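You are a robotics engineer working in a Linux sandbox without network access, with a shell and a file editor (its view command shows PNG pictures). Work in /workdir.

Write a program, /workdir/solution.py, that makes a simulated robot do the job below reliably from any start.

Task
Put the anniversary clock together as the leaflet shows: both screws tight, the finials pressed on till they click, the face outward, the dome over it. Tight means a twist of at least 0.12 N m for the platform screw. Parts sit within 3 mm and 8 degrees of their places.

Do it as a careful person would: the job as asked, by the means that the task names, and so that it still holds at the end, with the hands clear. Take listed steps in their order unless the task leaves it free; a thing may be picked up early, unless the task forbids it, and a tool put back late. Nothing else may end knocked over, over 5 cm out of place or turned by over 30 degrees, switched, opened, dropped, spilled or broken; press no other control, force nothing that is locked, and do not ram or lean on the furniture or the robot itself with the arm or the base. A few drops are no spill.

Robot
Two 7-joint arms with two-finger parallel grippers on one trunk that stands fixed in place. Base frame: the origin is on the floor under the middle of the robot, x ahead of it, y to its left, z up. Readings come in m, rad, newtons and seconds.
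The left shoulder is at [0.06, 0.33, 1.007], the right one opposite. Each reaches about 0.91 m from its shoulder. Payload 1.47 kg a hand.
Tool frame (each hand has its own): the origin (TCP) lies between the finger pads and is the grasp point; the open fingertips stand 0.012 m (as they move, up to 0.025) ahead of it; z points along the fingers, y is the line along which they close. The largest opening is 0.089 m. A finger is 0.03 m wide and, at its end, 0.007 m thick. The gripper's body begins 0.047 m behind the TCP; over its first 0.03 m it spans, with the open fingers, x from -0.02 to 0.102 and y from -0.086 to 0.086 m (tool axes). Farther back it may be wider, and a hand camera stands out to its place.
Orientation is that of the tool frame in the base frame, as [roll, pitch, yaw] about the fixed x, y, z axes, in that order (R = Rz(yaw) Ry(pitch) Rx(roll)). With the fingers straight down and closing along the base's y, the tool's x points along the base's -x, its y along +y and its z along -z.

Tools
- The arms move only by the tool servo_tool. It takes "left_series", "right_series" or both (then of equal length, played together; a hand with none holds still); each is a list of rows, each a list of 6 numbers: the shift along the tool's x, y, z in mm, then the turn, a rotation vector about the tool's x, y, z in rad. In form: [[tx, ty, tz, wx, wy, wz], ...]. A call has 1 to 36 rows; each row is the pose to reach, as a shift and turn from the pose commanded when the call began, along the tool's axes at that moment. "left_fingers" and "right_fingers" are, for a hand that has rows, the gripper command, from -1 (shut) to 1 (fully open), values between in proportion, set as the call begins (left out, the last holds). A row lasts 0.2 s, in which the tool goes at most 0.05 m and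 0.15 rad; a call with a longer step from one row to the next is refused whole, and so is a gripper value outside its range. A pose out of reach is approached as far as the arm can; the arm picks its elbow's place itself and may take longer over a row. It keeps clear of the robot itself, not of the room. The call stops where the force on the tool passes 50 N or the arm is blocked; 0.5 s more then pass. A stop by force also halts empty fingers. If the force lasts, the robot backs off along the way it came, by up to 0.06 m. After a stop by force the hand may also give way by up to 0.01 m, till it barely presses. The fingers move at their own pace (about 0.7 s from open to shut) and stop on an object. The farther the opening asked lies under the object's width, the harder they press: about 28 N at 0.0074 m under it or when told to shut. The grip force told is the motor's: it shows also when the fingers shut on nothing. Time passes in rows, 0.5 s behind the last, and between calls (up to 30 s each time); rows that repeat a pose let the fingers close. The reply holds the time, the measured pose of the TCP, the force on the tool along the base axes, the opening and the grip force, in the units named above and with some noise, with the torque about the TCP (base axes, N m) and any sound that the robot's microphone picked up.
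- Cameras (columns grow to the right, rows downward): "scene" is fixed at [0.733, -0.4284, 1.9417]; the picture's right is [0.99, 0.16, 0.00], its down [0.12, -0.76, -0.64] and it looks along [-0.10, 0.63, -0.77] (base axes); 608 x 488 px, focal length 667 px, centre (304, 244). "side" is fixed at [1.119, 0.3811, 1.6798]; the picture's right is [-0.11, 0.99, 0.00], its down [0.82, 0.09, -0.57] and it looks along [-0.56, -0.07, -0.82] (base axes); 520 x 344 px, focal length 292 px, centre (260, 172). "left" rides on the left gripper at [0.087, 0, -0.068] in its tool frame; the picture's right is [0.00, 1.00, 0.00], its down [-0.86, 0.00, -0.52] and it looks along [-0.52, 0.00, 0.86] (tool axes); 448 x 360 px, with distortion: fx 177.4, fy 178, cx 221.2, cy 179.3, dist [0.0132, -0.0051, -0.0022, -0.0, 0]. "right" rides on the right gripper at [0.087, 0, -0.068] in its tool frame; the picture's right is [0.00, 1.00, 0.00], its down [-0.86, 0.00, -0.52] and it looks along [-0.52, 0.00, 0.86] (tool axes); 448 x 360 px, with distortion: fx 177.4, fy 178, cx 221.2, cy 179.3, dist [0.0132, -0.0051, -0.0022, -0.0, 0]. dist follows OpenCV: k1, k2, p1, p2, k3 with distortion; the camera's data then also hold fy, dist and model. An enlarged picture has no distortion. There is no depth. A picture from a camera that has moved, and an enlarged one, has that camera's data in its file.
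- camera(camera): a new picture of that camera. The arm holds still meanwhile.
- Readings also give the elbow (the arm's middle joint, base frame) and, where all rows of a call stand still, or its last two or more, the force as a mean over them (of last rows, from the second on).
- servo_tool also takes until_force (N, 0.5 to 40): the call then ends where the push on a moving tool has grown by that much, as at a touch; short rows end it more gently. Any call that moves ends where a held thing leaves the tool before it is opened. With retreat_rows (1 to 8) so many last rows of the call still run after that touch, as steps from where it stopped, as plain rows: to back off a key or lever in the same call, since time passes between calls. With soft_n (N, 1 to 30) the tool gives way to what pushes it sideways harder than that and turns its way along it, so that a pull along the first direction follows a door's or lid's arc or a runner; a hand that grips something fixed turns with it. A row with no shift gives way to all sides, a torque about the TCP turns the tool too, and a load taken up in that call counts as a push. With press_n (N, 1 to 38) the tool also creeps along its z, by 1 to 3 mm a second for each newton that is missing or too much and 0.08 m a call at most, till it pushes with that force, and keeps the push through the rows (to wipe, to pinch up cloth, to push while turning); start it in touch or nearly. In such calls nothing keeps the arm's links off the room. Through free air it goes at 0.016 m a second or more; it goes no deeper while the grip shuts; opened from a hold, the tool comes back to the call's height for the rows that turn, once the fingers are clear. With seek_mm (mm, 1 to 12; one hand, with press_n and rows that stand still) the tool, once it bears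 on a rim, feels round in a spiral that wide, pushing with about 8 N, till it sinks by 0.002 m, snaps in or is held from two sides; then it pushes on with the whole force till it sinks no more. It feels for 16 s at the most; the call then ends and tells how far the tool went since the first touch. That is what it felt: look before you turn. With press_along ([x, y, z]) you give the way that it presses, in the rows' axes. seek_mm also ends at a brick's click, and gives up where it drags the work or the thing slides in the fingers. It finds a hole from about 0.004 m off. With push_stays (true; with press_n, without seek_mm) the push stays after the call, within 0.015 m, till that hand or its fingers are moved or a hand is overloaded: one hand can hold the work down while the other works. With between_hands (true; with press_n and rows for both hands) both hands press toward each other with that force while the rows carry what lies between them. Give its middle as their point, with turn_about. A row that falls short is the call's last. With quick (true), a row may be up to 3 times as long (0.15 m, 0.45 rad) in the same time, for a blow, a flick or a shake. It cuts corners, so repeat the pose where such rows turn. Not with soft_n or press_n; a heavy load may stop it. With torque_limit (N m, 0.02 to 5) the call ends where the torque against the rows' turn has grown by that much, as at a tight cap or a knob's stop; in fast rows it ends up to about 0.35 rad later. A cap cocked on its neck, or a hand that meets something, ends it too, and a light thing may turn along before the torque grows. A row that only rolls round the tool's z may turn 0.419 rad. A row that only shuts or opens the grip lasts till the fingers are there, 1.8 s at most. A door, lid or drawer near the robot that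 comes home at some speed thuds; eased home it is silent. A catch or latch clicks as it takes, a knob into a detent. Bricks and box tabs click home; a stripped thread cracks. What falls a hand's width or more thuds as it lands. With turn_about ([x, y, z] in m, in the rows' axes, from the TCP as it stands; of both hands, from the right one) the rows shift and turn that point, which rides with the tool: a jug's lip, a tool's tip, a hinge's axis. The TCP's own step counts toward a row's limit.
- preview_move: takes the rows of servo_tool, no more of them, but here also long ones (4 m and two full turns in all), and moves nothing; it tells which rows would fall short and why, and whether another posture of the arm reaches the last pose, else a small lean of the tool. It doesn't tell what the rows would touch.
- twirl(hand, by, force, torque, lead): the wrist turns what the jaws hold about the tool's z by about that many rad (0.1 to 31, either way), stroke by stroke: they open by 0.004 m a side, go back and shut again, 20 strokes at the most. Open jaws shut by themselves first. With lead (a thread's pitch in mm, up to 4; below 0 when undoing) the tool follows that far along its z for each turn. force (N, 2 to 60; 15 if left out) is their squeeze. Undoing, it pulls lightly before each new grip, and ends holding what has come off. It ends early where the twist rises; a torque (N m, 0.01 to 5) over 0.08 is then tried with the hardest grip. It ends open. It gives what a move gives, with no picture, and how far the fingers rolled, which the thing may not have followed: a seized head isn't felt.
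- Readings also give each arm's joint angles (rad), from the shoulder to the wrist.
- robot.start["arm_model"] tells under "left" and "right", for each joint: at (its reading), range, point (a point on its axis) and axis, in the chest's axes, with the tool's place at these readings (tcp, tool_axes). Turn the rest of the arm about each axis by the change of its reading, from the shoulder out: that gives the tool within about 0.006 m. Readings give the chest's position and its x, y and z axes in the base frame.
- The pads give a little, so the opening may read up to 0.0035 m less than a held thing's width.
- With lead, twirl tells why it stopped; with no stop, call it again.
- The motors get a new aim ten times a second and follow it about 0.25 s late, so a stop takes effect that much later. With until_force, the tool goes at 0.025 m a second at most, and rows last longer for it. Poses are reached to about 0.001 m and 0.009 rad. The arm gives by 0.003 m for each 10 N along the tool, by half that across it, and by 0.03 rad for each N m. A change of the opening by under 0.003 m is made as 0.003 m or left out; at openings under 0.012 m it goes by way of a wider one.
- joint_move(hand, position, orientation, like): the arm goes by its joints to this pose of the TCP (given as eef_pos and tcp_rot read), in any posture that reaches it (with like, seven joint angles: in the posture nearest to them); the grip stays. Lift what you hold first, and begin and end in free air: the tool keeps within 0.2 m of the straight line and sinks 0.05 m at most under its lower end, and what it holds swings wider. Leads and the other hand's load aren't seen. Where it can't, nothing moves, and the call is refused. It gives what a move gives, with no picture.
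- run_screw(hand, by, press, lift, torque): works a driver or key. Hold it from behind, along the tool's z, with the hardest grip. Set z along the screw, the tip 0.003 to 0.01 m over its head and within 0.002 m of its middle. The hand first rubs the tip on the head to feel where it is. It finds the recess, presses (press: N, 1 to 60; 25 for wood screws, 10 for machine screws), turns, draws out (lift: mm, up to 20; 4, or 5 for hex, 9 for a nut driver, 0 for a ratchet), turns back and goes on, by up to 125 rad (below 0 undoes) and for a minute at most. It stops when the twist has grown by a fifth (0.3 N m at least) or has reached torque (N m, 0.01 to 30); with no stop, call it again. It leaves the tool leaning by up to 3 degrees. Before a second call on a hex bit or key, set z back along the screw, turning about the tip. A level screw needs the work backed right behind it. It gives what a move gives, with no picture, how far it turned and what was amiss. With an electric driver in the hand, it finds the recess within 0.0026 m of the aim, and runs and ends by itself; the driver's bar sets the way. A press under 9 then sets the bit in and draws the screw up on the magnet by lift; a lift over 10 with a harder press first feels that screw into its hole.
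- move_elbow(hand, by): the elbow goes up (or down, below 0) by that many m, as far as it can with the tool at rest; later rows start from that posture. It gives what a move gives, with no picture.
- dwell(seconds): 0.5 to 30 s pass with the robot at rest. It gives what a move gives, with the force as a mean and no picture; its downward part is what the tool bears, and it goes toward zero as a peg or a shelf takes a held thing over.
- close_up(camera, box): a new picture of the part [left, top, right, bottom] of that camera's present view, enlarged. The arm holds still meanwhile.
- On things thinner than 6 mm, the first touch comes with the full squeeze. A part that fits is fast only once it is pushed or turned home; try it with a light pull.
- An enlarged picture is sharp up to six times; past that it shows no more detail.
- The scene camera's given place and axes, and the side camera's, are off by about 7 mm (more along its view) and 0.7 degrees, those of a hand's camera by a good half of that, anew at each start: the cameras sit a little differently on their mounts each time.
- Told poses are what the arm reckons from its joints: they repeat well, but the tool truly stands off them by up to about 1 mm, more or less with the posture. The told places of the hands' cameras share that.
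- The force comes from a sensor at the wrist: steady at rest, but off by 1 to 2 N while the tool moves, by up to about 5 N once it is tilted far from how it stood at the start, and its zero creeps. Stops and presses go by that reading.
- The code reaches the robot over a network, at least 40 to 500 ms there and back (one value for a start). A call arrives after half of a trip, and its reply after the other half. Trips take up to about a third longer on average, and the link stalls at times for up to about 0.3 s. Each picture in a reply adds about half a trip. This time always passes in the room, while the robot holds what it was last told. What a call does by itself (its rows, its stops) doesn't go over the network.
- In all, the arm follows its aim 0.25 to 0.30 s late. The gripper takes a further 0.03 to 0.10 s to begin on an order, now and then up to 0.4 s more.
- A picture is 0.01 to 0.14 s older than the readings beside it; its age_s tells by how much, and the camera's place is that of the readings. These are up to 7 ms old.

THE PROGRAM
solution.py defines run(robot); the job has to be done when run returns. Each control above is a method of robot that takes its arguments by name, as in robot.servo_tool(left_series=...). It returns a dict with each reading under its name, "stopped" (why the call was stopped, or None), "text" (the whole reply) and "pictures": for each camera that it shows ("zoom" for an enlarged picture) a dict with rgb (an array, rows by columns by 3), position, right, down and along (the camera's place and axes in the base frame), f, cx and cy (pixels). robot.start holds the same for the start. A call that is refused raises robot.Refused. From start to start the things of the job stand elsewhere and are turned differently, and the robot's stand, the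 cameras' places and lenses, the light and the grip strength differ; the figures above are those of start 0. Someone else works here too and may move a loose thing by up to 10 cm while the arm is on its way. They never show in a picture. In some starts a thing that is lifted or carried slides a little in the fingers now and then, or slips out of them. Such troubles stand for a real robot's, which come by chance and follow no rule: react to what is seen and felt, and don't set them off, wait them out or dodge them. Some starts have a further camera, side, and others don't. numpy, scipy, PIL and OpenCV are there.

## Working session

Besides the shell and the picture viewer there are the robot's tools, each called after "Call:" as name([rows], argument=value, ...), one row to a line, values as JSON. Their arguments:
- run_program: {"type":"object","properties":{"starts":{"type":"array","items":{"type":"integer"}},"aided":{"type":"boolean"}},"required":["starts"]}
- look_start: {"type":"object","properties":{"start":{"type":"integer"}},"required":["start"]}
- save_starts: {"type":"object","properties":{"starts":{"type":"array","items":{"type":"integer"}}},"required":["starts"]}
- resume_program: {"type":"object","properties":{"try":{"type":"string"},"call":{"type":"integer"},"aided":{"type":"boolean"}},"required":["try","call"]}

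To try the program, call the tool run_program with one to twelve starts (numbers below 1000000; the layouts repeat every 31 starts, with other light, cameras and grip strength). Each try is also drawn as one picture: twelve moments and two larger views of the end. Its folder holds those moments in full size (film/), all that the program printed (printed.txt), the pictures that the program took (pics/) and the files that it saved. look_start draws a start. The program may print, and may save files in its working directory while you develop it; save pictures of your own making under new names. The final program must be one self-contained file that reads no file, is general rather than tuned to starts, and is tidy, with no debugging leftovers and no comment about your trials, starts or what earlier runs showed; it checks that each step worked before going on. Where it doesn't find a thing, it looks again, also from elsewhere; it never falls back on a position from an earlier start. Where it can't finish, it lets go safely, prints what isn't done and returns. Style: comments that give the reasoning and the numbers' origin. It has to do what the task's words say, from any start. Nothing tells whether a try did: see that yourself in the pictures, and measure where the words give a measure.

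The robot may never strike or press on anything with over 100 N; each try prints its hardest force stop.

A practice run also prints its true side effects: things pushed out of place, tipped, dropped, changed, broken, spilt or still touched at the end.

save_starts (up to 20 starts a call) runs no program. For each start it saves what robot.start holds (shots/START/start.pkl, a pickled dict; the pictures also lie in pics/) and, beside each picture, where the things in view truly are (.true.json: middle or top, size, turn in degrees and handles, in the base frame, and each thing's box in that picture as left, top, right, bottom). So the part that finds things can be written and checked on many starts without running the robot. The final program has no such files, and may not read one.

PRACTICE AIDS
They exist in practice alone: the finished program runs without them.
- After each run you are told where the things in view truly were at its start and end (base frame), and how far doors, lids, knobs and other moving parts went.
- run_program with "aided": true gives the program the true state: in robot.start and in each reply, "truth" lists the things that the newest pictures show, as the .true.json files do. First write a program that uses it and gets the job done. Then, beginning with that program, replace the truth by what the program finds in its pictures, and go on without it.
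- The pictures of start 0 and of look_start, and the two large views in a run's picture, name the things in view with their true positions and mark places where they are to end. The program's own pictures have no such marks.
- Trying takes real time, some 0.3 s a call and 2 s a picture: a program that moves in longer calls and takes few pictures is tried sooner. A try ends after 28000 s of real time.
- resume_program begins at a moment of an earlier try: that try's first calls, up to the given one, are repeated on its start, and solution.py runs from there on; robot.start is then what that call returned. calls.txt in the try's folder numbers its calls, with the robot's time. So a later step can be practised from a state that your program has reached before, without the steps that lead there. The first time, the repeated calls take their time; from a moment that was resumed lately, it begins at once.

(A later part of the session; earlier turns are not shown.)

```bash
cd /workdir; cat src/g_find.py
```

```text
# ---------------------------------------------------------------- finding things on the table

class Chart:
    """A level square as a picture: its columns run along the base's x, its rows along y."""

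    def __init__(self, centre, half, step):
        self.step, self.z, self.n = step, centre[2], 2 * int(half / step) + 1
        self.corner = np.array(centre[:2]) - step * (self.n // 2)

    def place(self, pixels):
        pixels = np.asarray(pixels, float)
        return np.concatenate([self.corner + self.step * pixels, np.full((*pixels.shape[:-1], 1), self.z)], -1)

    def places(self):
        return self.place(np.stack(np.meshgrid(np.arange(self.n), np.arange(self.n)), -1))

    def about(self, point, half):
        """The rows and columns round a point."""
        column, row = np.clip((point[:2] - self.corner) / self.step, 0, self.n - 1)
        return tuple(slice(max(int(c - half / self.step), 0), int(c + half / self.step) + 1) for c in (row, column))

    def lay(self, view, image):
        """An image of that view, as if all that it shows were painted on the square; zero where it shows nothing."""
        return cv2.remap(image, view.project(self.places).astype(np.float32), None, cv2.INTER_LINEAR)

    def cast(self, view, points):
        """Where points come to lie in such an image."""
        eye = view.pose[:3, 3]
        on_square = eye + (points - eye) * ((self.z - eye[2]) / np.minimum(points[:, 2:] - eye[2], -0.02))
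        return (on_square[:, :2] - self.corner) / self.step


def paint(image, pixels, value, margin=0):
    ring = cv2.convexHull((np.clip(pixels, -3e4, 3e4) * 16).astype(np.int32))
    cv2.fillConvexPoly(image, ring, value, cv2.LINE_8, 4)
    if margin:
        cv2.polylines(image, [ring], True, value, max(int(2 * margin), 1), cv2.LINE_8, 4)


def grown(mask, by):
    size = 2 * int(round(by)) + 1
    return cv2.dilate(mask.astype(np.uint8), cv2.getStructuringElement(cv2.MORPH_ELLIPSE, (size, size))) > 0


def blueness(view):
    """From 0 to 1. Blue exceeds red by 0.14 of their sum on the boards, and by 0.02 at most on table and walls."""
    r, _, b = cv2.split(view.smooth)
    ratio = (b - r) / (b + r + 16)
    return np.clip((ratio - np.percentile(ratio, 70) - 0.03) / 0.05, 0, 1)


def find_boards(views, height):
    """Poses of the left and the right board, to about 10 mm; None unless both show."""
    chart = Chart([0.5, 0, height], 1.0, 5 * MM)
    blue = np.max([chart.lay(view, blueness(view)) for view in views], axis=0)
    small = Chart([0, 0, 0], 0.23, chart.step)
    yaws, scores = np.radians(np.arange(0, 90, 2)), []
    for yaw in yaws:
        out = (np.abs(apply(turn(z=-yaw), small.places))[..., :2].max(-1) - 0.1325).astype(np.float32)
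        inside, rim = out < 0, (out > 0) & (out < 0.03)
        scores.append(cv2.filter2D(blue, -1, np.float32(inside / inside.sum() - rim / rim.sum())))
    score, found = np.max(scores, axis=0), []
    for _ in range(2):
        row, column = np.unravel_index(score.argmax(), score.shape)
        if score[row, column] < 0.35:
            return None
        found.append((chart.place([column, row]), yaws[np.array(scores)[:, row, column].argmax()], score[row, column]))
        score[lengths(chart.places - found[-1][0]) < 0.27] = 0
    left, right = sorted(found, key=lambda board: -azimuth(board[0]))
    return [max((shift(*place) @ turn(z=yaw) @ quarter for quarter in spins(4)), key=lambda T: T[:3, 0] @ (right[0] - left[0]))
            for place, yaw, _ in (left, right)]


def match_kernel(image, chart, half, shape, yaws):
    """The best score and pose of a level pattern; shape gives its weights from x and y in its own frame."""
    places, best = Chart([0, 0, 0], half, chart.step).places, (-np.inf, None)
    for yaw in yaws:
        x, y, _ = np.moveaxis(apply(turn(z=-yaw), places), -1, 0)
        within, without = shape(x, y)
        scores = cv2.filter2D(image, -1, np.float32(within / within.sum() - without / without.sum()),
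                              borderType=cv2.BORDER_CONSTANT)
        if scores.max() > best[0]:
            best = scores.max(), shift(*chart.place(np.unravel_index(scores.argmax(), scores.shape)[::-1])) @ turn(z=yaw)
    return best


def rough_poses(kind, steps=1):
    """The ways in which a part may be met with, so many times 15 degrees apart."""
    rests = list(kind.rests) + {
        "face": [np.eye(4)],    # in its holder
        "platform": [raised(kind.rests[0], 0.0095), kind.resting(10), kind.resting(20, 90)]}.get(kind.name, [])
    return [yaw @ rest for rest in rests for yaw in ROUND[:1 if kind.round and abs(rest[2, 2]) > 0.999 else None:steps]]


class Search:
    """Views laid onto one chart of the table, in which parts are told by their silhouettes.

    What stands out from the ground is its redness, (r - g) / (r + g). Counted from the green table's,
    it is -0.02 on the boards, 0.035 on steel and paper and over 0.07 on brass and wood.
    """

    def __init__(self, world, views, centre, half, step):
        self.world, self.chart = world, Chart([*centre[:2], world.table + 4 * MM], half, step)
        self.views, self.red, self.open = views, [], []
        for view in views:
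            # The hand fills the picture from 9 degrees under the camera's axis down.
            shown = view.rgb.any(2) & (np.arange(view.size[1])[:, None] < view.centre[1] + 0.16 * view.f)
            steep = lengths(self.chart.places - view.pose[:3, 3]) < 1.7 * (view.pose[2, 3] - self.chart.z)
            red = self.chart.lay(view, view.tones[..., 2]) - view.eye.table_red
            # The table's own tint drifts by up to 0.02 with the angle of view.
            cells = cv2.resize(red, None, fx=step / 0.009, fy=step / 0.009, interpolation=cv2.INTER_AREA)
            self.red.append(red - cv2.resize(np.clip(ndimage.percentile_filter(cells, 30, 9), -0.003, 0.02), red.shape))
            self.open.append(np.float32((self.chart.lay(view, np.float32(shown)) > 0.99) & steep))

    def keep_to(self, top, leaflet=None):
        """Heed only what lies within this outline of the table's top, and not under the leaflet's easel."""
        mask = np.zeros_like(self.open[0])
        paint(mask, (top - self.chart.corner) / self.chart.step, 1)
        if leaflet:
            easel = apply(leaflet.pose, [(s * x, y, 0) for s in SIDES for x, y in ((0.21, 0), (0.28, 0.03), (0.4, 0.4))])
            paint(mask, (easel[:, :2] - self.chart.corner) / self.chart.step, 0)
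        self.open = [weights * mask for weights in self.open]

    def explain(self, thing, margin=2 * MM):
        """From now on, pass over the pixels that a known thing accounts for."""
        for view, red, weights in zip(self.views, self.red, self.open):
            for glass in thing.solid.clear:    # it tints what lies behind it
                tint = np.zeros_like(red)
                paint(tint, self.chart.cast(view, apply(thing.pose, glass.points)), 0.011)
                red += tint
            left = np.ones_like(weights)
            for piece in thing.solid.pieces:
                ground = piece.stuff == BLUE
                paint(left, self.chart.cast(view, apply(thing.pose, piece.points)), int(ground),
                      0 if ground else margin / self.chart.step)
            weights *= left

    def clues(self, k, steel, window=np.s_[:]):
        """+1 where view k shows that stuff, -1 where it shows bare ground, 0 where it can't tell."""
        scale = ([0.008, 0.028, 0.06, 0.09], [-1, 1, 1, -0.5]) if steel else ([0.008, 0.03, 0.07], [-1, 0.7, 1])
        return np.float32(np.interp(self.red[k][window], *scale) * self.open[k][window])

    def mean_red(self):
        return np.float32(sum(np.clip(red, -0.03, 0.06) * weights for red, weights in zip(self.red, self.open))
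                          / np.maximum(sum(self.open), 1))

    # ------------------------------------------------------------ the large things

    def table_top(self):
        """Round the largest patch that is neither reddish, as floor and walls are, nor dark in any view."""
        other = sum(self.open) == 0
        for view, red, weights in zip(self.views, self.red, self.open):
            light = self.chart.lay(view, view.smooth[..., 1])
            other |= (weights > 0) & ((red > 0.015) | (light < 0.55 * np.median(light[weights > 0])))
        labels, _ = ndimage.label(~grown(other, 0.01 / self.chart.step))
        largest = grown(labels == np.bincount(labels[labels > 0]).argmax(), 0.008 / self.chart.step)
        return self.chart.place(cv2.convexHull(cv2.findNonZero(np.uint8(largest)))[:, 0])[:, :2]

    def leaflet(self):
        """By its lower edge: paper behind it, and bare table before it and beyond its ends."""
        def shape(x, y):
            sheet = (np.abs(x) < 0.21) & (y > 0) & (y < 0.025)
            return sheet, (np.abs(x) < 0.25) & (np.abs(y) < 0.025) & ~sheet

        facing = azimuth(self.world.centre[:3, 0])
        score, pose = match_kernel(self.mean_red(), self.chart, 0.26, shape, facing + np.radians(np.arange(-30, 31, 1.5)))
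        prior = belief([0.02, 0.01, 0.002, 0.03, 0.002, 0.05])
        return score > 0.02 and Thing(LEAFLET, fit(LEAFLET, raised(pose, -4 * MM), self.views, prior, (), 0.015, spacing=10)[0])

    def dome(self):
        """By the brass ring at its foot; the glass hardly shows."""
        def shape(x, y):
            off = np.abs(np.hypot(x, y) - 0.063)
            return off < 0.002, (off > 0.005) & (off < 0.009)

        score, pose = match_kernel(self.mean_red(), self.chart, 0.075, shape, [0])
        pose[2, 3] = self.world.ground(apply(pose, DOME.points)).max()
        pose, share = fit(DOME, pose, self.views_of(pose[:3, 3], 0.06), reach=0.01, rounds=6)
        return score > 0.008 and share > 0.3 and part("dome", pose)

    # ------------------------------------------------------------ the parts

    def agreement(self, places):
        """From -1 to 1: how much the views agree that something not yet explained is at these places."""
        total, count = 0, 0
        for view, red, weights in zip(self.views, self.red, self.open):
            at = np.float32(self.chart.cast(view, places.reshape(-1, 3)).reshape(*places.shape[:-1], 2))
            red, weights = (cv2.remap(image, at, None, cv2.INTER_LINEAR) for image in (red, weights))
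            total, count = total + np.clip((red - 0.018) / 0.01, -1, 1) * weights, count + weights
        return np.float32(total / np.maximum(count, 1.4))

    def sites(self):
        """Where the views agree on something low over the ground, the bulkiest first."""
        step, sites = self.chart.step, []
        for height in (4 * MM, 22 * MM):
            places = self.chart.places.copy()
            places[..., 2] = self.world.ground(places) + height
            filled = np.float32(cv2.GaussianBlur(self.agreement(places), (0, 0), 1.5 * MM / step) > 0.5)
            bulk = cv2.GaussianBlur(filled, (0, 0), 6 * MM / step) * filled
            peaks = (bulk == ndimage.maximum_filter(bulk, int(0.014 / step))) & (bulk > 0.06)
            sites += list(places[peaks][np.argsort(-bulk[peaks])])
        return sites

    def views_of(self, point, radius):
        """The nearest three views in which something round a point is still open to question."""
        window = self.chart.about(point, radius)
        views = [view for view, weights in zip(self.views, self.open) if weights[window].mean() > 0.15]
        return sorted(views, key=lambda view: norm(view.pose[:3, 3] - point))[:3]

    def match(self, solid, poses, reach):
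        """The best of these poses, each shifted by up to reach: by what area the views favour it, and the pose."""
        chart, r, best = self.chart, int(reach / self.chart.step), (0.0, None)
        middle = apply(poses[0], solid.middle)
        shown = [self.views.index(view) for view in self.views_of(middle, solid.radius)]
        window = chart.about(middle, 2.5 * solid.radius + reach + 0.01)
        corner = np.array([window[1].start, window[0].start])
        clues = {k: self.clues(k, solid is SCREW, window) for k in shown}
        pieces = [piece for piece in solid.pieces if piece.stuff != HOLE]
        points, cuts = np.vstack([piece.points for piece in pieces]), np.cumsum([len(piece.points) for piece in pieces])
        for T in poses:
            gain = np.zeros((2 * r + 1,) * 2)
            for k in shown:
                pixels = chart.cast(self.views[k], apply(T, points)) - corner
                low, high = np.floor(pixels.min(0)).astype(int), np.ceil(pixels.max(0)).astype(int) + 1
                if (low >= r).all() and (high + r <= clues[k].shape[::-1]).all():
                    mask = np.zeros((high - low)[::-1], np.float32)
                    for ring in np.split(pixels - low, cuts[:-1]):
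                        paint(mask, ring, 1)
                    gain += cv2.matchTemplate(clues[k][low[1] - r:high[1] + r, low[0] - r:high[0] + r], mask, cv2.TM_CCORR)
            gain *= chart.step ** 2 / max(len(shown), 1)
            if gain.max() > best[0]:
                row, column = np.unravel_index(gain.argmax(), gain.shape)
                best = gain.max(), shift((column - r) * chart.step, (row - r) * chart.step) @ T
        return best

    def identify(self, site, kinds):
        """The part that accounts best for what shows at a site, if its edges bear it out."""
        foot, rivals = shift(*site[:2], self.world.ground(site)), []
        for kind in kinds:
            solid = kind.solid
            _, T = self.match(solid, [foot @ pose for pose in rough_poses(kind)], 0.6 * solid.radius + 4 * MM)
            if T is not None:
                about = shift(*apply(T, solid.middle))
                # Near a board's edge it may stand at either height.
                grounds = np.unique(self.world.ground((about @ spins(8) @ shift(x=0.008))[:, :3, 3]))
                rivals.append((*self.match(solid, [raised(about @ turn(z=a) @ inv(about) @ T, ground - foot[2, 3])
                                                   for a in (0, -0.09, 0.09) for ground in grounds], 7 * MM), kind))
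        best = 0.0, None
        for gain, T, kind in sorted(rivals, key=lambda rival: -rival[0]):
            if gain > max(best[0], 15 * MM ** 2):
                middle, small = apply(T, kind.solid.middle), kind.solid.radius < 0.02
                prior = belief([0.004, 0.004, 0.0006] + [0.03 if small else 0.3] * 2 + [0.3], inv(T) @ shift(*middle))
                T, share = fit(kind.solid, T, self.views_of(middle, kind.solid.radius), prior,
                               self.world.near(middle, kind.solid.radius + 0.06), 5 * MM, spacing=3)
                if share > 0.35 and gain * share ** 2 > best[0]:
                    best = gain * share ** 2, part(kind.name, T, share)
        return best[1]

    def parts(self, kinds):
        """Find one part after another; the caller explains each before it asks for the next."""
        for site in self.sites():
            for _ in range(3):
                near = site + Chart([0, 0, 0], 2 * MM, MM).places
                thing = self.agreement(near).mean() > 0.3 and self.identify(site, kinds)
                if not thing:
                    break
                yield thing
```

```bash
cd /workdir; cat src/h_hands.py
```

```text
# ---------------------------------------------------------------- looking, picking up and putting down

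class Hands:
    def __init__(self, robot):
        self.robot, self.link = robot, Link(robot)
        self.arms = [Arm(self.link, name) for name in HANDS]
        self.lens = {name: robot.start["pictures"][name] for name in HANDS}
        self.world = None

    # ------------------------------------------------------------ moving

    def room(self, arm, but=()):
        return Room(self.world, [*but, *(arm.held or ())[:1]])

    def move(self, arm, *stations, **options):
        why = arm.go(*stations, **options)
        if why:
            raise Trouble(f"the {arm.name} arm stopped: {why}")

    def unwind(self, arm):
        """A hand may start turned farther than the plans allow: turn it a little way back."""
        wound = arm.reading("joint angles")[6] * -np.sign(arm.shoulder[1])
        arm.play([arm.aim @ turn(z=-np.sign(wound) * a) for a in np.arange(0.1, 0.8, 0.1)], FULL_OPENING)

    def park(self, arm):
        """Out of the other arm's way: above everything, and as far to its own side as the walls allow."""
        room, side = self.room(arm), np.sign(arm.shoulder[1])
        rests = [arm.posed(arm.shoulder + 0.43 * level(side * bearing) + 0.07 * UP, -UP, 0) for bearing in (0.2, 0, -0.2)]
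        if all(norm(arm.pose[:3, 3] - rest[:3, 3]) > 0.02 for rest in rests):
            rest = max(rests, key=lambda T: min(room.free(arm, T, arm.opening), 0.015))
            self.move(arm, *route(arm, room, arm.pose, rest, arm.opening))

    def travel(self, arm, goal, *then, opening=None):
        for other in self.arms:
            if other is not arm:
                self.park(other)
        widest = max(arm.opening, opening or 0)
        self.move(arm, *route(arm, self.room(arm), arm.pose, goal, widest), *then, opening=opening)

    # ------------------------------------------------------------ pictures

    def enlarged(self, arm, centre, half):
        """An undistorted picture of a part of the hand camera's field: its centre and half its height in pixels."""
        size = np.array(self.lens[arm.name]["rgb"].shape[1::-1])
        half = np.clip(half, size[1] / 12, size[1] / 2) * size / size[1]
        centre = np.clip(centre, half, size - half)
        box = [int(round(v)) for v in (*(centre - half), *(centre + half))]
        return self.robot.close_up(camera=arm.name, box=box)["pictures"]["zoom"]

    def view(self, arm, picture):
        view = View(picture, arm.eye)
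        view.hidden_by = [(fingers(arm.opening), view.tool)]
        return view

    def snap(self, arm, point, radius):
        lens = self.lens[arm.name]
        x, y, z = apply(inv(arm.pose @ CAMERA_MOUNT @ arm.eye.offset), point)
        scale = lens["f"] / max(z, 0.03)
        centre = np.array([lens["cx"] + x * scale, lens["cy"] + y * scale])
        return self.view(arm, self.enlarged(arm, centre, radius * scale * np.hypot(1, np.hypot(x, y) / z)))

    def panorama(self, arm):
        """The hand camera's field above the fingers, three times as sharp, from six enlarged pictures."""
        lens, whole = self.lens[arm.name], None
        height, width = lens["rgb"].shape[:2]
        for place in itertools.product((1 / 6, 3 / 6, 5 / 6), (1 / 6, 3 / 6)):
            tile = self.enlarged(arm, np.multiply(place, (width, height)), height / 6 + 3)
            whole = whole or dict(tile, rgb=np.zeros((2 * height, 3 * width, 3), np.uint8),
                                  **{key: 3 * lens[key] for key in ("f", "cx", "cy")})
            s = whole["f"] / tile["f"]
            to_whole = np.array([[s, 0, whole["cx"] - s * tile["cx"]], [0, s, whole["cy"] - s * tile["cy"]]])
            cv2.warpAffine(tile["rgb"], to_whole, (3 * width, 2 * height), whole["rgb"], borderMode=cv2.BORDER_TRANSPARENT)
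        return self.view(arm, whole)

    def vantage(self, arm, point, radius, earlier=(), distance=None, slant=0.6, bearings=(0, -0.35)):
        """A pose from which the camera sees a place freely, and from another side than the earlier views.

        About 35 degrees off the vertical is best: from straight above, flat brass glares white.
        """
        room, out = self.room(arm), azimuth(point - arm.shoulder)
        tools = np.array([arm.posed(point, np.sin(lean) * level(out + side) - np.cos(lean) * UP, twist)
                          for lean, side in [(0, 0)] + list(itertools.product((0.3, 0.55, 0.8, 1.05), (-1, -0.5, 0, 0.5, 1)))
                          for twist in np.arange(-2.4, 2.5, 0.4)])
        options = []
        for far, bearing in itertools.product((1, 1.25, 1.6, 2.1), bearings):
            way = far * (distance or max(0.15, 0.09 + 1.3 * radius))
            T = tools.copy()
            T[:, :3, 3] = point - T[:, :3, :3] @ apply(CAMERA_MOUNT, way * np.array([0, np.sin(bearing), np.cos(bearing)]))
            sight = (T @ CAMERA_MOUNT)[:, :3, 3] - point
            sight /= lengths(sight)[:, None]
            cost = (arm.strain(T) + 2 * np.abs(np.arccos(sight[:, 2]) - slant) + 1.5 * (far - 1)
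                    + 0.5 * lengths(T[:, :3, 3] - arm.pose[:3, 3]))
            cost[(T[:, 2, :3] @ hand_shape(FULL_OPENING)[1].T).min(1) + T[:, 2, 3] < self.world.unseen] = np.inf
            for view in earlier:
                cost += 3 * np.maximum(0.8 - np.arccos(np.clip(sight @ unit(view.pose[:3, 3] - point), -1, 1)), 0)
            options += [(c, pose, s, way) for c, pose, s in zip(cost, T, sight) if np.isfinite(c)]
        best = np.inf, None
        for cost, T, sight, way in sorted(options, key=lambda option: option[0]):
            if cost >= best[0]:
                break
            along = (room.coarse - point) @ sight
            aside = lengths(room.coarse - point - np.outer(along, sight))
            cost += 2 * ((along > radius + 0.008) & (along < way) & (aside < min(radius, 0.02) + 0.006)).any()
            if cost < best[0] and room.free(arm, T, FULL_OPENING if arm.held is None else arm.opening) > 0.015:
                best = cost, T
        if best[1] is None:
            raise Trouble("no place to look from")
        return best[1]

    def look(self, arm, point, radius, earlier=(), margin=0.012, **wishes):
        self.travel(arm, self.vantage(arm, point, radius, earlier, **wishes), opening=None if arm.held else FULL_OPENING)
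        return self.snap(arm, point, radius + margin)

    def refit(self, thing, views, prior=FREE, reach=3 * MM, pose=None):
        """The thing's pose by these views, and how much of its outline they bear out."""
        others = self.world.near(thing.middle, thing.solid.radius + 0.06, [thing] + [a.held[0] for a in self.arms if a.held])
        return fit(thing.solid, thing.pose if pose is None else pose, views, prior, others, reach)

    # ------------------------------------------------------------ picking up and putting down

    def pick(self, plan, views):
        arm, grip, thing = plan.arm, plan.grip, plan.thing
        spin = inv(thing.pose) @ plan.taken
        self.travel(arm, backed(plan.taken @ grip.pose, 0.04),
                    backed(plan.taken @ grip.pose, 0.022), opening=grip.width + plan.spare + 0.01)
        # A last look, for someone may have moved it meanwhile.
        view = self.snap(arm, thing.middle, thing.solid.radius + 0.008)
        pose, share = self.refit(thing, views + [view], self.resting_belief(thing.pose))
        _, there = self.refit(thing, [view], belief([3e-4] * 3 + [0.02] * 3), MM, pose)
        self.note("last look", thing, pose, [view], share, there)
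        if there < 0.3:
            raise Trouble(f"the {thing.kind.name} is no longer where it was")
        thing.pose = pose
        goal = pose @ spin @ grip.pose
        self.move(arm, backed(goal, 0.02), backed(goal, 0.012), opening=grip.width + plan.spare, step=0.008)
        if arm.go(goal, step=2 * MM, until_force=4) and norm(arm.pose[:3, 3] - goal[:3, 3]) > 2 * MM:
            raise Trouble(f"the fingers met something on their way to the {thing.kind.name}")
        arm.grip(max(grip.width - 0.008, 0))
        self.note("grip", thing.kind.name, grip.width, arm.opening, to_row(inv(goal) @ arm.pose) * 1000)
        if abs(arm.opening - grip.width) > 2 * MM:
            raise Trouble(f"the fingers closed to {arm.opening / MM:.1f} mm on the {thing.kind.name}")
        # The pads centre the part and square it up; only its place and lean in their plane stay as they were.
        at_point = inv(grip.pose) @ shift(*grip.point)
        at_point[:3, :3] = np.eye(3)
        error = to_row(inv(at_point) @ inv(arm.pose) @ pose @ spin @ grip.pose @ at_point) * [1, 0, 1, 0, 1, 0]
        arm.held, arm.plan = (thing, at_point @ from_row(error) @ inv(at_point) @ inv(grip.pose)), plan
        self.move(arm, backed(arm.aim, 0.012), backed(arm.aim, 0.04), step=0.012)

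    @staticmethod
    def resting_belief(pose):
        return FLAT if abs(pose[2, 2]) > 0.99999 else FREE

    def pads(self, arm):
        """The tool's axes at the pinched place, in the held part's frame."""
        pose = arm.held[1]
        return inv(pose) @ shift(*apply(pose, arm.plan.grip.point))

    def in_hand(self, arm):
        """Look at the held part, and allow for any slide in the fingers."""
        (thing, pose), pads = arm.held, self.pads(arm)
        if abs(arm.opening - arm.plan.grip.width) > 2.5 * MM:
            raise Trouble(f"the {thing.kind.name} has slipped")
        view = self.snap(arm, apply(arm.pose @ pose, thing.solid.middle), thing.solid.radius + 0.008)
        held, reach = view.tool @ pose, 1.5 * MM + 0.03 * thing.solid.radius
        seen, share = self.refit(thing, [view], belief([4e-4, 2e-4, 8e-4, 0.005, 0.01, 0.005], pads), reach, held)
        if share < 0.55:
            # It may have slid down or swung. One view shows little of that, so it has to fit clearly better.
            prior = belief([8e-4, 2e-4, 15e-4, 0.008, 0.04, 0.008], pads)
            slid = max((self.refit(thing, [view], prior, reach, backed(held @ pads, -drop * MM) @ turn(y=lean) @ inv(pads))
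                        for drop in (0, 3, 6, 9) for lean in (0, 0.12, -0.12)), key=lambda fitted: fitted[1])
            if slid[1] > share + 0.18:
                seen, share = slid
        if share < 0.25:
            raise Trouble(f"the {thing.kind.name} does not sit in the fingers as it was taken")
        self.note("in hand", thing, seen, [view], share, to_row(inv(pads) @ inv(pose) @ inv(view.tool) @ seen @ pads) * 1000)
        arm.held = thing, inv(view.tool) @ seen

    def let_go(self, arm):
        (thing, pose), arm.held = arm.held, None
        thing.pose = arm.pose @ pose
        arm.grip(max(arm.plan.grip.width, arm.opening) + LET_GO_BY)
        self.move(arm, backed(arm.aim, 0.01), backed(arm.aim, 0.04), step=0.015)

    def set_down(self, arm, pose, look=True):
        def tool(height):
            return raised(pose @ inv(arm.held[1]), height)

        self.travel(arm, tool(0.03), tool(0.014))
        if look:
            self.in_hand(arm)
        self.move(arm, tool(0.012))
        lowest = apply(pose, arm.held[0].solid.points)
        aloft = (lowest[:, 2] - self.world.ground(lowest)).min() > 0.004 and arm.held[0].solid in (SCREW, WEIGHT)
        why = arm.go(tool(0 if aloft else -0.003), step=1.5 * MM, until_force=3)
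        self.note("set down", bool(why), (arm.pose[:3, 3] - tool(0)[:3, 3]) * 1000)
        self.let_go(arm)

    def free_hands(self):
        """After a trouble: put back what a hand still holds, and get the fingers up and away from the work."""
        for arm in self.arms:
            with contextlib.suppress(Trouble):
                if arm.held:
                    self.set_down(arm, arm.plan.taken, look=False)
            with contextlib.suppress(Trouble):
                if arm.held:    # no way back: let it down where it is
                    arm.go(raised(arm.aim, self.world.table - arm.aim[2, 3]), step=4 * MM, until_force=3)
                    self.let_go(arm)
            with contextlib.suppress(Trouble):
                if arm.aim[2, 3] < self.world.table + 0.22:
                    arm.held = None
                    arm.grip(arm.opening + OPEN_BY)
                    arm.go(backed(arm.aim, 0.04), step=0.01)

    def note(self, *what):
        pass


# ---------------------------------------------------------------- taking stock

DESK = 0.74     # a desk's usual height; only for the first search, after which it is measured
TALLEST = 0.27  # the leaflet


class Scout(Hands):
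    def __init__(self, robot):
        super().__init__(robot)
        self.base, self.vantages, self.sightings = None, {}, []
        self.blanks = []    # places where a close look did not bear out a find

    def glance(self):
        """Find the boards roughly, with all cameras as they stand."""
        pictures = self.robot.start["pictures"]
        for _ in range(3):
            poses = find_boards([View(picture, Eye()) for picture in pictures.values()], DESK + BOARD_THICK)
            for arm in self.arms:
                self.unwind(arm)
            if poses:
                self.world = World(DESK)
                self.world.boards = [Thing(solid, T) for solid, T in zip((LEFT_BOARD, RIGHT_BOARD), poses)]
                self.allow_elbows()
                return
            pictures = {name: self.robot.camera(camera=name)["pictures"][name] for name in pictures}
        raise Trouble("the two boards are nowhere to be seen")

    def allow_elbows(self):
        """Where the robot stands askew to the table, the nearer arm has room behind it, back to the other shoulder."""
        ahead = [apply(inv(self.world.centre), arm.shoulder)[1] for arm in self.arms]
        for arm, own in zip(self.arms, ahead):
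            arm.rear += max(own - min(ahead) - 0.1, 0)

    def nearer_arm(self, point):
        return min(self.arms, key=lambda arm: norm(arm.shoulder - point))

    def sight_fingers(self, arm, opening):
        """The fingers are the camera's best yardstick: they stand at a known place, right where the work is."""
        arm.grip(opening)
        view = self.snap(arm, apply(arm.pose, [0, 0, 0.008]), opening / 2 + 0.022)
        (solid, pose), view.hidden_by = view.hidden_by[0], []
        self.sightings.append(Sighting(solid, pose, belief([1e-5] * 6), [view]))

    def overview(self, afresh):
        """Two panoramas of each third of the table; afresh, from other sides than the last ones."""
        views, thirds = [], [apply(self.world.centre, [along, 0.02, 0]) for along in (-0.28, 0, 0.28)]
        for k in sorted(range(3), key=lambda k: min(norm(thirds[k] - arm.pose[:3, 3]) for arm in self.arms)):
            arm, earlier = self.nearer_arm(thirds[k]), self.vantages.get(k, [])[-2:] if afresh else []
            for opening in (0.05, 0.02):
                vantage = self.vantage(arm, thirds[k], 0.02, earlier, distance=0.42, slant=0.4, bearings=(-0.25,))
                self.travel(arm, vantage, opening=FULL_OPENING)
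                views.append(self.panorama(arm))
                earlier.append(views[-1])
                if k not in self.vantages:
                    self.sight_fingers(arm, opening)
            self.vantages[k] = earlier
        return views

    def measure_boards(self, views):
        world = self.world
        poses = find_boards(views, world.table + BOARD_THICK) or [board.pose for board in world.boards]
        prior = belief([0.02, 0.02, 1e-4 if self.base else 0.02, 1e-3, 1e-3, 0.1])
        if self.base:
            for board, pose in zip(world.boards, poses):
                board.pose = fit(board.solid, pose, views, prior, reach=0.012, rounds=6)[0]
            return
        boards = [Sighting(board.solid, pose, prior, views) for board, pose in zip(world.boards, poses)]
        calibrate(boards, 0.014)
        self.sightings += boards
        calibrate(self.sightings, 0.006)
        # A board's dark side blends with its edge, which makes it seem a millimetre lower than it is.
        self.set_table(np.mean([board.pose[2, 3] for board in boards]) + MM - BOARD_THICK, boards)
        around = np.vstack([apply(board.pose, 1.15 * board.solid.cloud) for board in boards])
        for eye in {view.eye for view in views}:
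            samples = [view.tones[..., 2][tuple(pixels[view.inside(pixels)].astype(int).T[::-1])]
                       for view in views if view.eye is eye for pixels in [view.project(around)]]
            eye.table_red = np.percentile(np.concatenate(samples), 40)

    def set_table(self, height, boards):
        self.world.table = height
        for board, seen in zip(self.world.boards, boards):
            board.pose = raised(seen.pose, height + BOARD_THICK - seen.pose[2, 3])

    def measure_base(self, base):
        """Three close views of the base settle the table's height and the rest of the camera's offset."""
        arm, views = self.nearer_arm(base.middle), []
        for _ in range(3):
            views.append(self.look(arm, base.middle, 0.075, views))
        prior = belief([0.005, 0.005, 0.005, 1e-3, 1e-3, 0.1])
        pose, share = self.refit(base, views, prior, pose=upright(base.pose))
        if share < 0.4:
            raise Trouble("the base is not where it was")
        self.sightings.append(Sighting(BASE, pose, prior, views))
        calibrate(self.sightings, 2 * MM)
        base.pose = self.sightings[-1].pose
        self.set_table(base.pose[2, 3], self.sightings[-3:-1])
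        self.base = base

    def survey(self, afresh=False):
        """Find anew where everything is; only what is already fitted on the base is kept."""
        world = self.world
        world.unseen = world.table + TALLEST + 0.01
        views = self.overview(afresh)
        self.measure_boards(views)
        coarse = Search(world, views, world.centre[:3, 3], 0.7, 4 * MM)
        world.top = coarse.table_top()
        coarse.keep_to(world.top)
        for board in world.boards:
            coarse.explain(board)
        world.scenery = list(filter(None, [coarse.leaflet()])) or world.scenery
        world.parts = [thing for thing in world.parts if thing.host]
        search = Search(world, views, world.centre[:3, 3], 0.6, 1.5 * MM)
        search.keep_to(world.top, *world.scenery)
        for thing in world.boards + world.scenery:
            search.explain(thing, 2 * MM if thing in world.boards else 8 * MM)

        base = next(search.parts([KINDS["base"]]), None)
        if self.base:
            if base:    # of its two like halves, the same one as before
                pose = min(upright(base.pose) @ spins(2), key=lambda T: angle(T[:3, 0], self.base.pose[:3, 0]))
                world.shift_with_load(self.base, raised(pose, world.table - pose[2, 3]))
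            base = self.base
        elif not base:
            raise Trouble("the base is nowhere to be seen")
        world.parts.append(base)
        for thing in world.parts:
            search.explain(thing)
        dome = search.dome()
        small = [kind for name, kind in KINDS.items() if name not in ("base", "dome")]
        for thing in itertools.chain(filter(None, [dome]), search.parts(small)):
            world.parts.append(thing)
            search.explain(thing)
        # Finds beyond the kit's count are glints or shadows: the least clear go, and those that failed a close look.
        for kind in small:
            found = sorted((thing for thing in world.parts if thing.kind is kind), key=self.credit, reverse=True)
            for thing in found[kind.count:]:
                world.parts.remove(thing)
        self.note("survey", views)
        if not dome or not world.scenery:
            raise Trouble("the dome or the leaflet is nowhere to be seen")
        world.unseen = 0.0
        if not self.base:
            self.measure_base(base)

    def credit(self, thing):
        return thing.share + 9 * bool(thing.host) - 0.3 * sum(norm(thing.middle - place) < 0.01 for place in self.blanks)

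    def loose(self, kind):
        return [thing for thing in self.world.parts if thing.kind is kind and not thing.host]

    def examine(self, arm, thing):
        """Settle a part's pose from two sides, trying the other ways of lying that look alike from afar."""
        kind, views = thing.kind, []
        for _ in range(2):
            views.append(self.look(arm, thing.middle, thing.solid.radius, views))
        pose, _ = max((self.refit(thing, views, reach=4 * MM, pose=raised(thing.pose, lift)) for lift in (0, 0.006, -0.006)),
                      key=lambda fitted: fitted[1])
        middle = pose @ shift(*thing.solid.middle)
        rivals = [pose, thing.pose]
        if kind.name in ("weight", "screw"):
            rivals += [shift(*middle[:3, 3] - apply(T, thing.solid.middle)) @ T for T in rough_poses(kind, 3)]
        elif kind.name in ("face", "movement"):
            rivals.append(middle @ turn(z=np.pi) @ shift(*-thing.solid.middle))
        pose, share = max((self.refit(thing, views, self.resting_belief(T), 1.5 * MM, T) for T in rivals),
                          key=lambda fitted: fitted[1])
        # A part that stands nearly upright stands quite upright, unless that fits clearly worse.
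        sign = np.sign(pose[2, 2])
        if abs(pose[2, 2]) > 0.99:
            about = shift(*apply(pose, thing.solid.middle))
            level_pose = about @ swing(sign * pose[:3, 2], UP) @ inv(about) @ pose
            level_pose, level_share = self.refit(thing, views, FLAT, MM, level_pose)
            if level_share > share - 0.04:
                pose, share = level_pose, level_share
        self.note("examine", thing, pose, views, share)
        if share < 0.4:
            self.blanks.append(thing.middle)
            raise Trouble(f"the {kind.name} is not where it was")
        thing.pose = pose
        return views
```

```bash
cd /workdir; sed -n 1,235p src/i_job.py
```

```text
# ---------------------------------------------------------------- the job

class Seat:
    """Where a part goes on its host, and how far above that place it meets its socket, pin or rod (mm)."""

    def __init__(self, name, host, place, entry, clear=None):
        self.kind, self.host, self.offset = KINDS[name], host, shift(*np.array(place) * MM)
        self.entry, self.clear = entry * MM, (clear or entry) * MM    # from clear up it can move sideways
        self.thing, self.snug, self.tight = None, False, False


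def leaflet_steps():
    platform = PLINTH + PILLAR_HEIGHT
    return [Seat("pendulum", "base", (0, 0, PLINTH), 7),
            *[Seat("weight", "pendulum", (x * ARM_PIN, y * ARM_PIN, ARM_TOP), 13.3)
              for x, y in ((1, 1), (-1, -1), (1, -1), (-1, 1))],
            *[Seat("pillar", "base", (s * ROD, 0, PLINTH), ROD_TOP - PLINTH) for s in SIDES],
            Seat("platform", "base", (0, 0, platform), ROD_TOP - platform),
            *[Seat("screw", "base", (s * ROD, 0, platform + PLATFORM_THICK - SHANK), SHANK) for s in SIDES],
            Seat("movement", "platform", (0, 0, PLATFORM_THICK), 8.3),
            *[Seat("finial", "movement", (s * 17, 2, CASE_TOP), 6.5) for s in SIDES],
            Seat("face", "movement", (0, -13, 3), 18.3),
            Seat("dome", "base", (0, 0, LEDGE), PLINTH - LEDGE, 150)]


def laid_level(thing):
    """The same pose for a round part, spun so that its y axis is level: pads then close level on it too."""
    T = thing.pose
    if thing.kind.round and abs(T[2, 2]) < 0.9995:
        return frame(T[:3, 3], T[:3, 2], UP)
    return T


class Planner(Scout):
    def __init__(self, robot):
        super().__init__(robot)
        self.seats = leaflet_steps()
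        self.screws = [seat for seat in self.seats if seat.kind.name == "screw"]
        self.cradle = None    # how the screwdriver lay on its board
        self.detours = 0      # since a part was last fitted; each makes the next one less welcome

    def host(self, seat):
        return next((other.thing for other in self.seats if other.kind.name == seat.host), self.base)

    def goal(self, seat):
        return self.host(seat).pose @ seat.offset

    def takes(self, arm, thing, grips, skew=0.0):
        """With a skew, the fingers come wider open and turned by that much, and swing the part round as they close."""
        about, poses = shift(*thing.middle), laid_level(thing) @ thing.kind.symmetry
        poses = np.concatenate([about @ turn(z=yaw) @ inv(about) @ poses for yaw in {skew, -skew}])
        spare = OPEN_BY + 1.4 * min(thing.solid.radius, 0.025) * np.sin(skew)
        return Stances(arm, self.room(arm, [thing]), grips, poses, 0.04, spare, 10 * skew)

    def puts(self, arm, things, seat):
        grips = [g for g in seat.kind.grips if seat.kind.name != "screw" or g.axial and g.width < 0.01]
        turns = spins(2) if seat.kind.name == "movement" else seat.kind.symmetry
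        return Stances(arm, self.room(arm, things), grips, self.goal(seat) @ turns, seat.clear + 0.025, LET_GO_BY)

    def spots(self, thing, arms, away_from):
        """Free, flat places on the table where these arms work at ease, and their costs."""
        world = self.world
        radius = max(lengths(apply(rest, thing.solid.points)[:, :2]).max() for rest in thing.kind.rests)
        # Clear of the walls, and no nearer to the table's edge than the boards are: a round part may roll.
        grid = np.array(list(itertools.product(np.arange(radius - 0.6, 0.6 - radius, 0.01),
                                               np.arange(radius - 0.13, 0.25, 0.01), [0])))
        places, rim = apply(world.centre, grid), ConvexHull(world.top).equations
        places[:, 2] = world.ground(places)
        points = Room(world, [thing]).fine
        room = cKDTree(points[:, :2]).query(places[:, :2])[0] - radius
        tall = cKDTree(points[points[:, 2] > world.table + 0.05, :2]).query(places[:, :2])[0] - radius
        cost = (10 * np.maximum(0.04 - room, 0) + 8 * np.maximum(0.11 - tall, 0) + 5 * np.maximum(-0.06 - grid[:, 1], 0)
                + 10 * np.maximum(np.abs(grid[:, 0]) - 0.4, 0) + 0.5 * lengths(places - thing.middle))
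        cost[(room < 0.006) | ((places[:, :2] @ rim[:, :2].T + rim[:, 2]).max(1) > -radius - 0.02)] = np.inf
        for arm in arms:
            cost += 12 * np.maximum(lengths((places - arm.shoulder)[:, :2]) - 0.62 - 2 * radius, 0)
        for other in away_from:    # and off the side from which a hand comes to it
            near = other.middle + np.outer([0, 0.06, 0.12], unit(self.nearer_arm(other.middle).shoulder - other.middle))
            apart = lengths((places[:, None] - near)[..., :2]).min(1)
            cost += 15 * np.maximum(0.06 + 2 * radius + 0.8 * other.solid.radius - apart, 0)
        if away_from:
            cost[lengths((places - thing.middle)[:, :2]) < 0.05] = np.inf
        chosen = []
        for i in np.argsort(cost):
            if len(chosen) < 6 and np.isfinite(cost[i]) and all(norm(places[i] - places[k]) > 0.035 for k in chosen):
                chosen.append(i)
        return places[chosen], cost[chosen]

    @staticmethod
    def handier_rests(thing):
        """The ways to set a part down that are no worse than its present one, and their costs."""
        kind, now = thing.kind, thing.kind.nearest_rest(thing.pose)
        rests = [(rest, 2.5 * k) for k, rest in enumerate(kind.rests[:now + 1])]
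        # The fingers are 31 mm wide, so a small part that is turned far over hangs clear of the table and is let go there.
        if kind.name == "weight" and now:
            rests += [(raised(kind.rests[0], height * MM), height / 8) for height in (5, 8)]
        if kind.name == "screw" and now == 2:
            # The hand can't turn it all the way, but at under 80 degrees its weight tips it onto shank and flange.
            rests = rests[2:] + [(raised(kind.resting(tilt), height * MM), tilt / 12 + height / 12 - 5)
                                 for tilt in (64, 70, 76) for height in (14, 20, 26, 32)]
        return rests

    def staging_plan(self, arm, thing, fitter, away_from=()):
        """Set the part down in a handier rest, or at least at a handier place."""
        kind, rests, options = thing.kind, self.handier_rests(thing), []
        for place, cost in zip(*self.spots(thing, {arm, fitter}, away_from)):
            to_fitter = unit((fitter.shoulder - place) * [1, 1, 0])
            for (rest, more), yaw, flip in itertools.product(rests, ROUND, spins(min(len(kind.symmetry), 2))):
                pose = shift(*place) @ yaw @ rest @ flip
                # A part that leans or lies is easiest to take with its top toward the shoulder.
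                askew = norm(pose[:2, 2]) - pose[:3, 2] @ to_fitter
                unchanged = angle(pose[:3, 2], thing.pose[:3, 2]) < 0.4 and norm(place - thing.middle) < 0.07
                options.append((pose, cost + more + 0.6 * askew + 4 * unchanged))
        if not options:
            return Plan()
        poses, costs = map(np.array, zip(*options))
        puts, plan = Stances(arm, self.room(arm, [thing]), kind.grips, poses, 0.03, LET_GO_BY, costs), Plan()
        for skew in (0, 0.3, 0.55):
            if plan.cost > costs.min() + 10 * skew + 2 and (not skew or abs(thing.pose[2, 2]) < 0.99 or not kind.round):
                plan = cheapest([plan, best_plan(thing, self.takes(arm, thing, kind.grips, skew), puts)])
        return plan

    def plan(self, arms, things, seats):
        """The next carry. Of like parts the most awkward goes first, while it still has the choice of seats.

        It goes straight to a seat if that is nearly as easy as the seat allows; else it is set down for a better grip.
        """
        puts = {(arm, seat): self.puts(arm, things, seat) for arm in self.arms for seat in seats}
        ideal, plans = cheapest(best_plan(None, put) for put in puts.values()), []
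        for thing in things:
            takes = {arm: self.takes(arm, thing, puts[arm, seats[0]].grips) for arm in arms}
            plan = cheapest(best_plan(thing, takes[arm], puts[arm, seat], seat=seat) for arm in arms for seat in seats)
            if ideal.arm and plan.cost > ideal.cost + 2 + self.detours:
                detour = cheapest(self.staging_plan(arm, thing, ideal.arm) for arm in arms)
                detour.cost += ideal.cost + 1
                plan = detour if detour.cost + self.detours < plan.cost else plan
            plans.append(plan)
        plan = max(plans, key=lambda plan: plan.cost if plan.arm else 0)
        self.note("plan", seats[0].kind.name, ideal.arm and ideal.arm.name, ideal.cost, plan.arm and plan.arm.name, plan.cost,
                  "direct" if plan.seat else "staged", plan.grip and to_row(inv(plan.grip.pose)) * 1000)
        return plan

    def aside_plan(self, arms, thing, wanted):
        """Out of the way of the wanted part above all, and of the clock and the other loose parts."""
        others = [other for other in self.world.parts if not other.host and other is not thing]
        return cheapest(self.staging_plan(arm, thing, arm, [wanted] + others) for arm in arms)

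    def hindrance(self, thing, planning, cost):
        """A loose neighbour that, put aside, makes a plan much cheaper; alone if possible, else as the first of several."""
        parts = self.world.parts
        near = sorted((other for other in parts if not other.host and other not in (self.base, thing)),
                      key=lambda other: norm((other.middle - thing.middle)[:2]) - 1.8 * other.solid.radius)[:3]
        asides = [plan for other in near for plan in [self.aside_plan(self.arms, other, thing)] if plan.arm]
        for gone, aside in itertools.product(([], [plan.thing for plan in asides]), asides):
            self.world.parts = [other for other in parts if other not in gone + [aside.thing]]
            self.world.parts.append(part(aside.thing.kind.name, aside.put))
            freed = planning(self.arms, [thing]).cost
            self.world.parts = parts
            self.note("without", aside.thing.kind.name, len(gone), cost, freed)
            if freed < cost - 3:
                return aside.thing
        return None

    def driver_plan(self, arms, driver):
        """A grip in which the driver can be taken, and given a stroke on each screw that is still to be tightened."""
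        grips = [g for g in driver.kind.grips if g.pose[2, 0] > -0.72]    # from lower down the camera can't see the screw
        plan = cheapest(best_plan(driver, self.takes(arm, driver, grips), *[
            Strokes(arm, self.room(arm, [driver]), grips, raised(self.goal(seat), 0.006) @ ROUND, 0.012, 0)
            for seat in self.screws if not seat.tight]) for arm in arms)
        self.note("plan driver", plan.arm and plan.arm.name, plan.cost, plan.grip and to_row(inv(plan.grip.pose)) * 1000)
        return plan

    def stowing_plan(self, arms, driver):
        grips, home = driver.kind.grips, self.world.boards[1].pose @ self.cradle
        return cheapest(best_plan(driver, self.takes(arm, driver, grips),
                                  Stances(arm, self.room(arm, [driver]), grips, home @ ROUND, 0.03, LET_GO_BY))
                        for arm in arms)


class Fitter(Planner):
    HARD = 7    # a plan's cost from which it has several tight spots

    def take(self, things, planning, clearings=2):
        """Choose a part and a grip, look closely, choose the grip again by what was seen, and pick the part up."""
        if not things:
            raise Trouble("the part is nowhere to be seen")
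        first = planning(self.arms, things)
        thing = first.thing or things[0]
        views = self.examine(first.arm or self.nearer_arm(thing.middle), thing)
        if thing.solid is SCREWDRIVER and self.cradle is None:
            self.cradle = inv(self.world.boards[1].pose) @ thing.pose
        plan = planning([first.arm], [thing]) if first.arm else first
        if plan.cost > first.cost + 1 or not plan.arm:
            plan = planning(self.arms, [thing])
        other = clearings and plan.cost > self.HARD and self.hindrance(thing, planning, plan.cost)
        if other:
            aside = self.take([other], lambda arms, _: self.aside_plan(arms, other, thing), 0)
            self.set_down(aside.arm, aside.put)
            return self.take([thing], planning, clearings - 1)
        if not plan.arm:
            raise Trouble(f"no hand can take the {thing.kind.name} as it lies")
        self.pick(plan, views)
        return plan

    def bring(self, seats):
        """One carry: to one of these like seats, or to a place for a better grip."""
        plan = self.take(self.loose(seats[0].kind), lambda arms, things: self.plan(arms, things, seats))
        if plan.seat:
            self.insert(plan.arm, plan.seat)
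            self.detours = 0
        else:
            self.set_down(plan.arm, plan.put)
            self.detours += 1

    def glimpse(self, arm, point, radius):
        view = self.snap(arm, point, radius)
        view.hidden_by += [(thing.solid, view.tool @ pose) for thing, pose in filter(None, [arm.held])]
        return view

    def measure_host(self, arm, seat):
        """Fit the base, and the part that this seat is on, in the held part's own view."""
        base, host = self.base, self.host(seat)
        view = self.glimpse(arm, apply(base.pose, [0, 0, 0.035]), 0.085)
        # Only its rods tell how the round base is turned, and the pillars hide them.
        bare = not any(other.thing for other in self.seats if other.kind.name == "pillar")
        pose, share = self.refit(base, [view], belief([0.002, 0.002, 2e-4, 1e-3, 1e-3, 0.02 if bare else 0.002]))
        self.note("base", base, pose, [view], share, to_row(inv(base.pose) @ pose) * 1000)
        if share < 0.3:
            raise Trouble("the base is not where it was")
        self.world.shift_with_load(base, pose)
        if host is not base:
            view = self.glimpse(arm, apply(host.pose, host.solid.middle * [1, 1, 0.7]), host.solid.radius * 0.85)
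            pose, share = self.refit(host, [view], belief([6e-4, 6e-4, 2e-4, 0.003, 0.003, 0.06]), 2.5 * MM)
            self.note("host", host, pose, [view], share, to_row(inv(host.pose) @ pose) * 1000)
            if share < 0.25:
```

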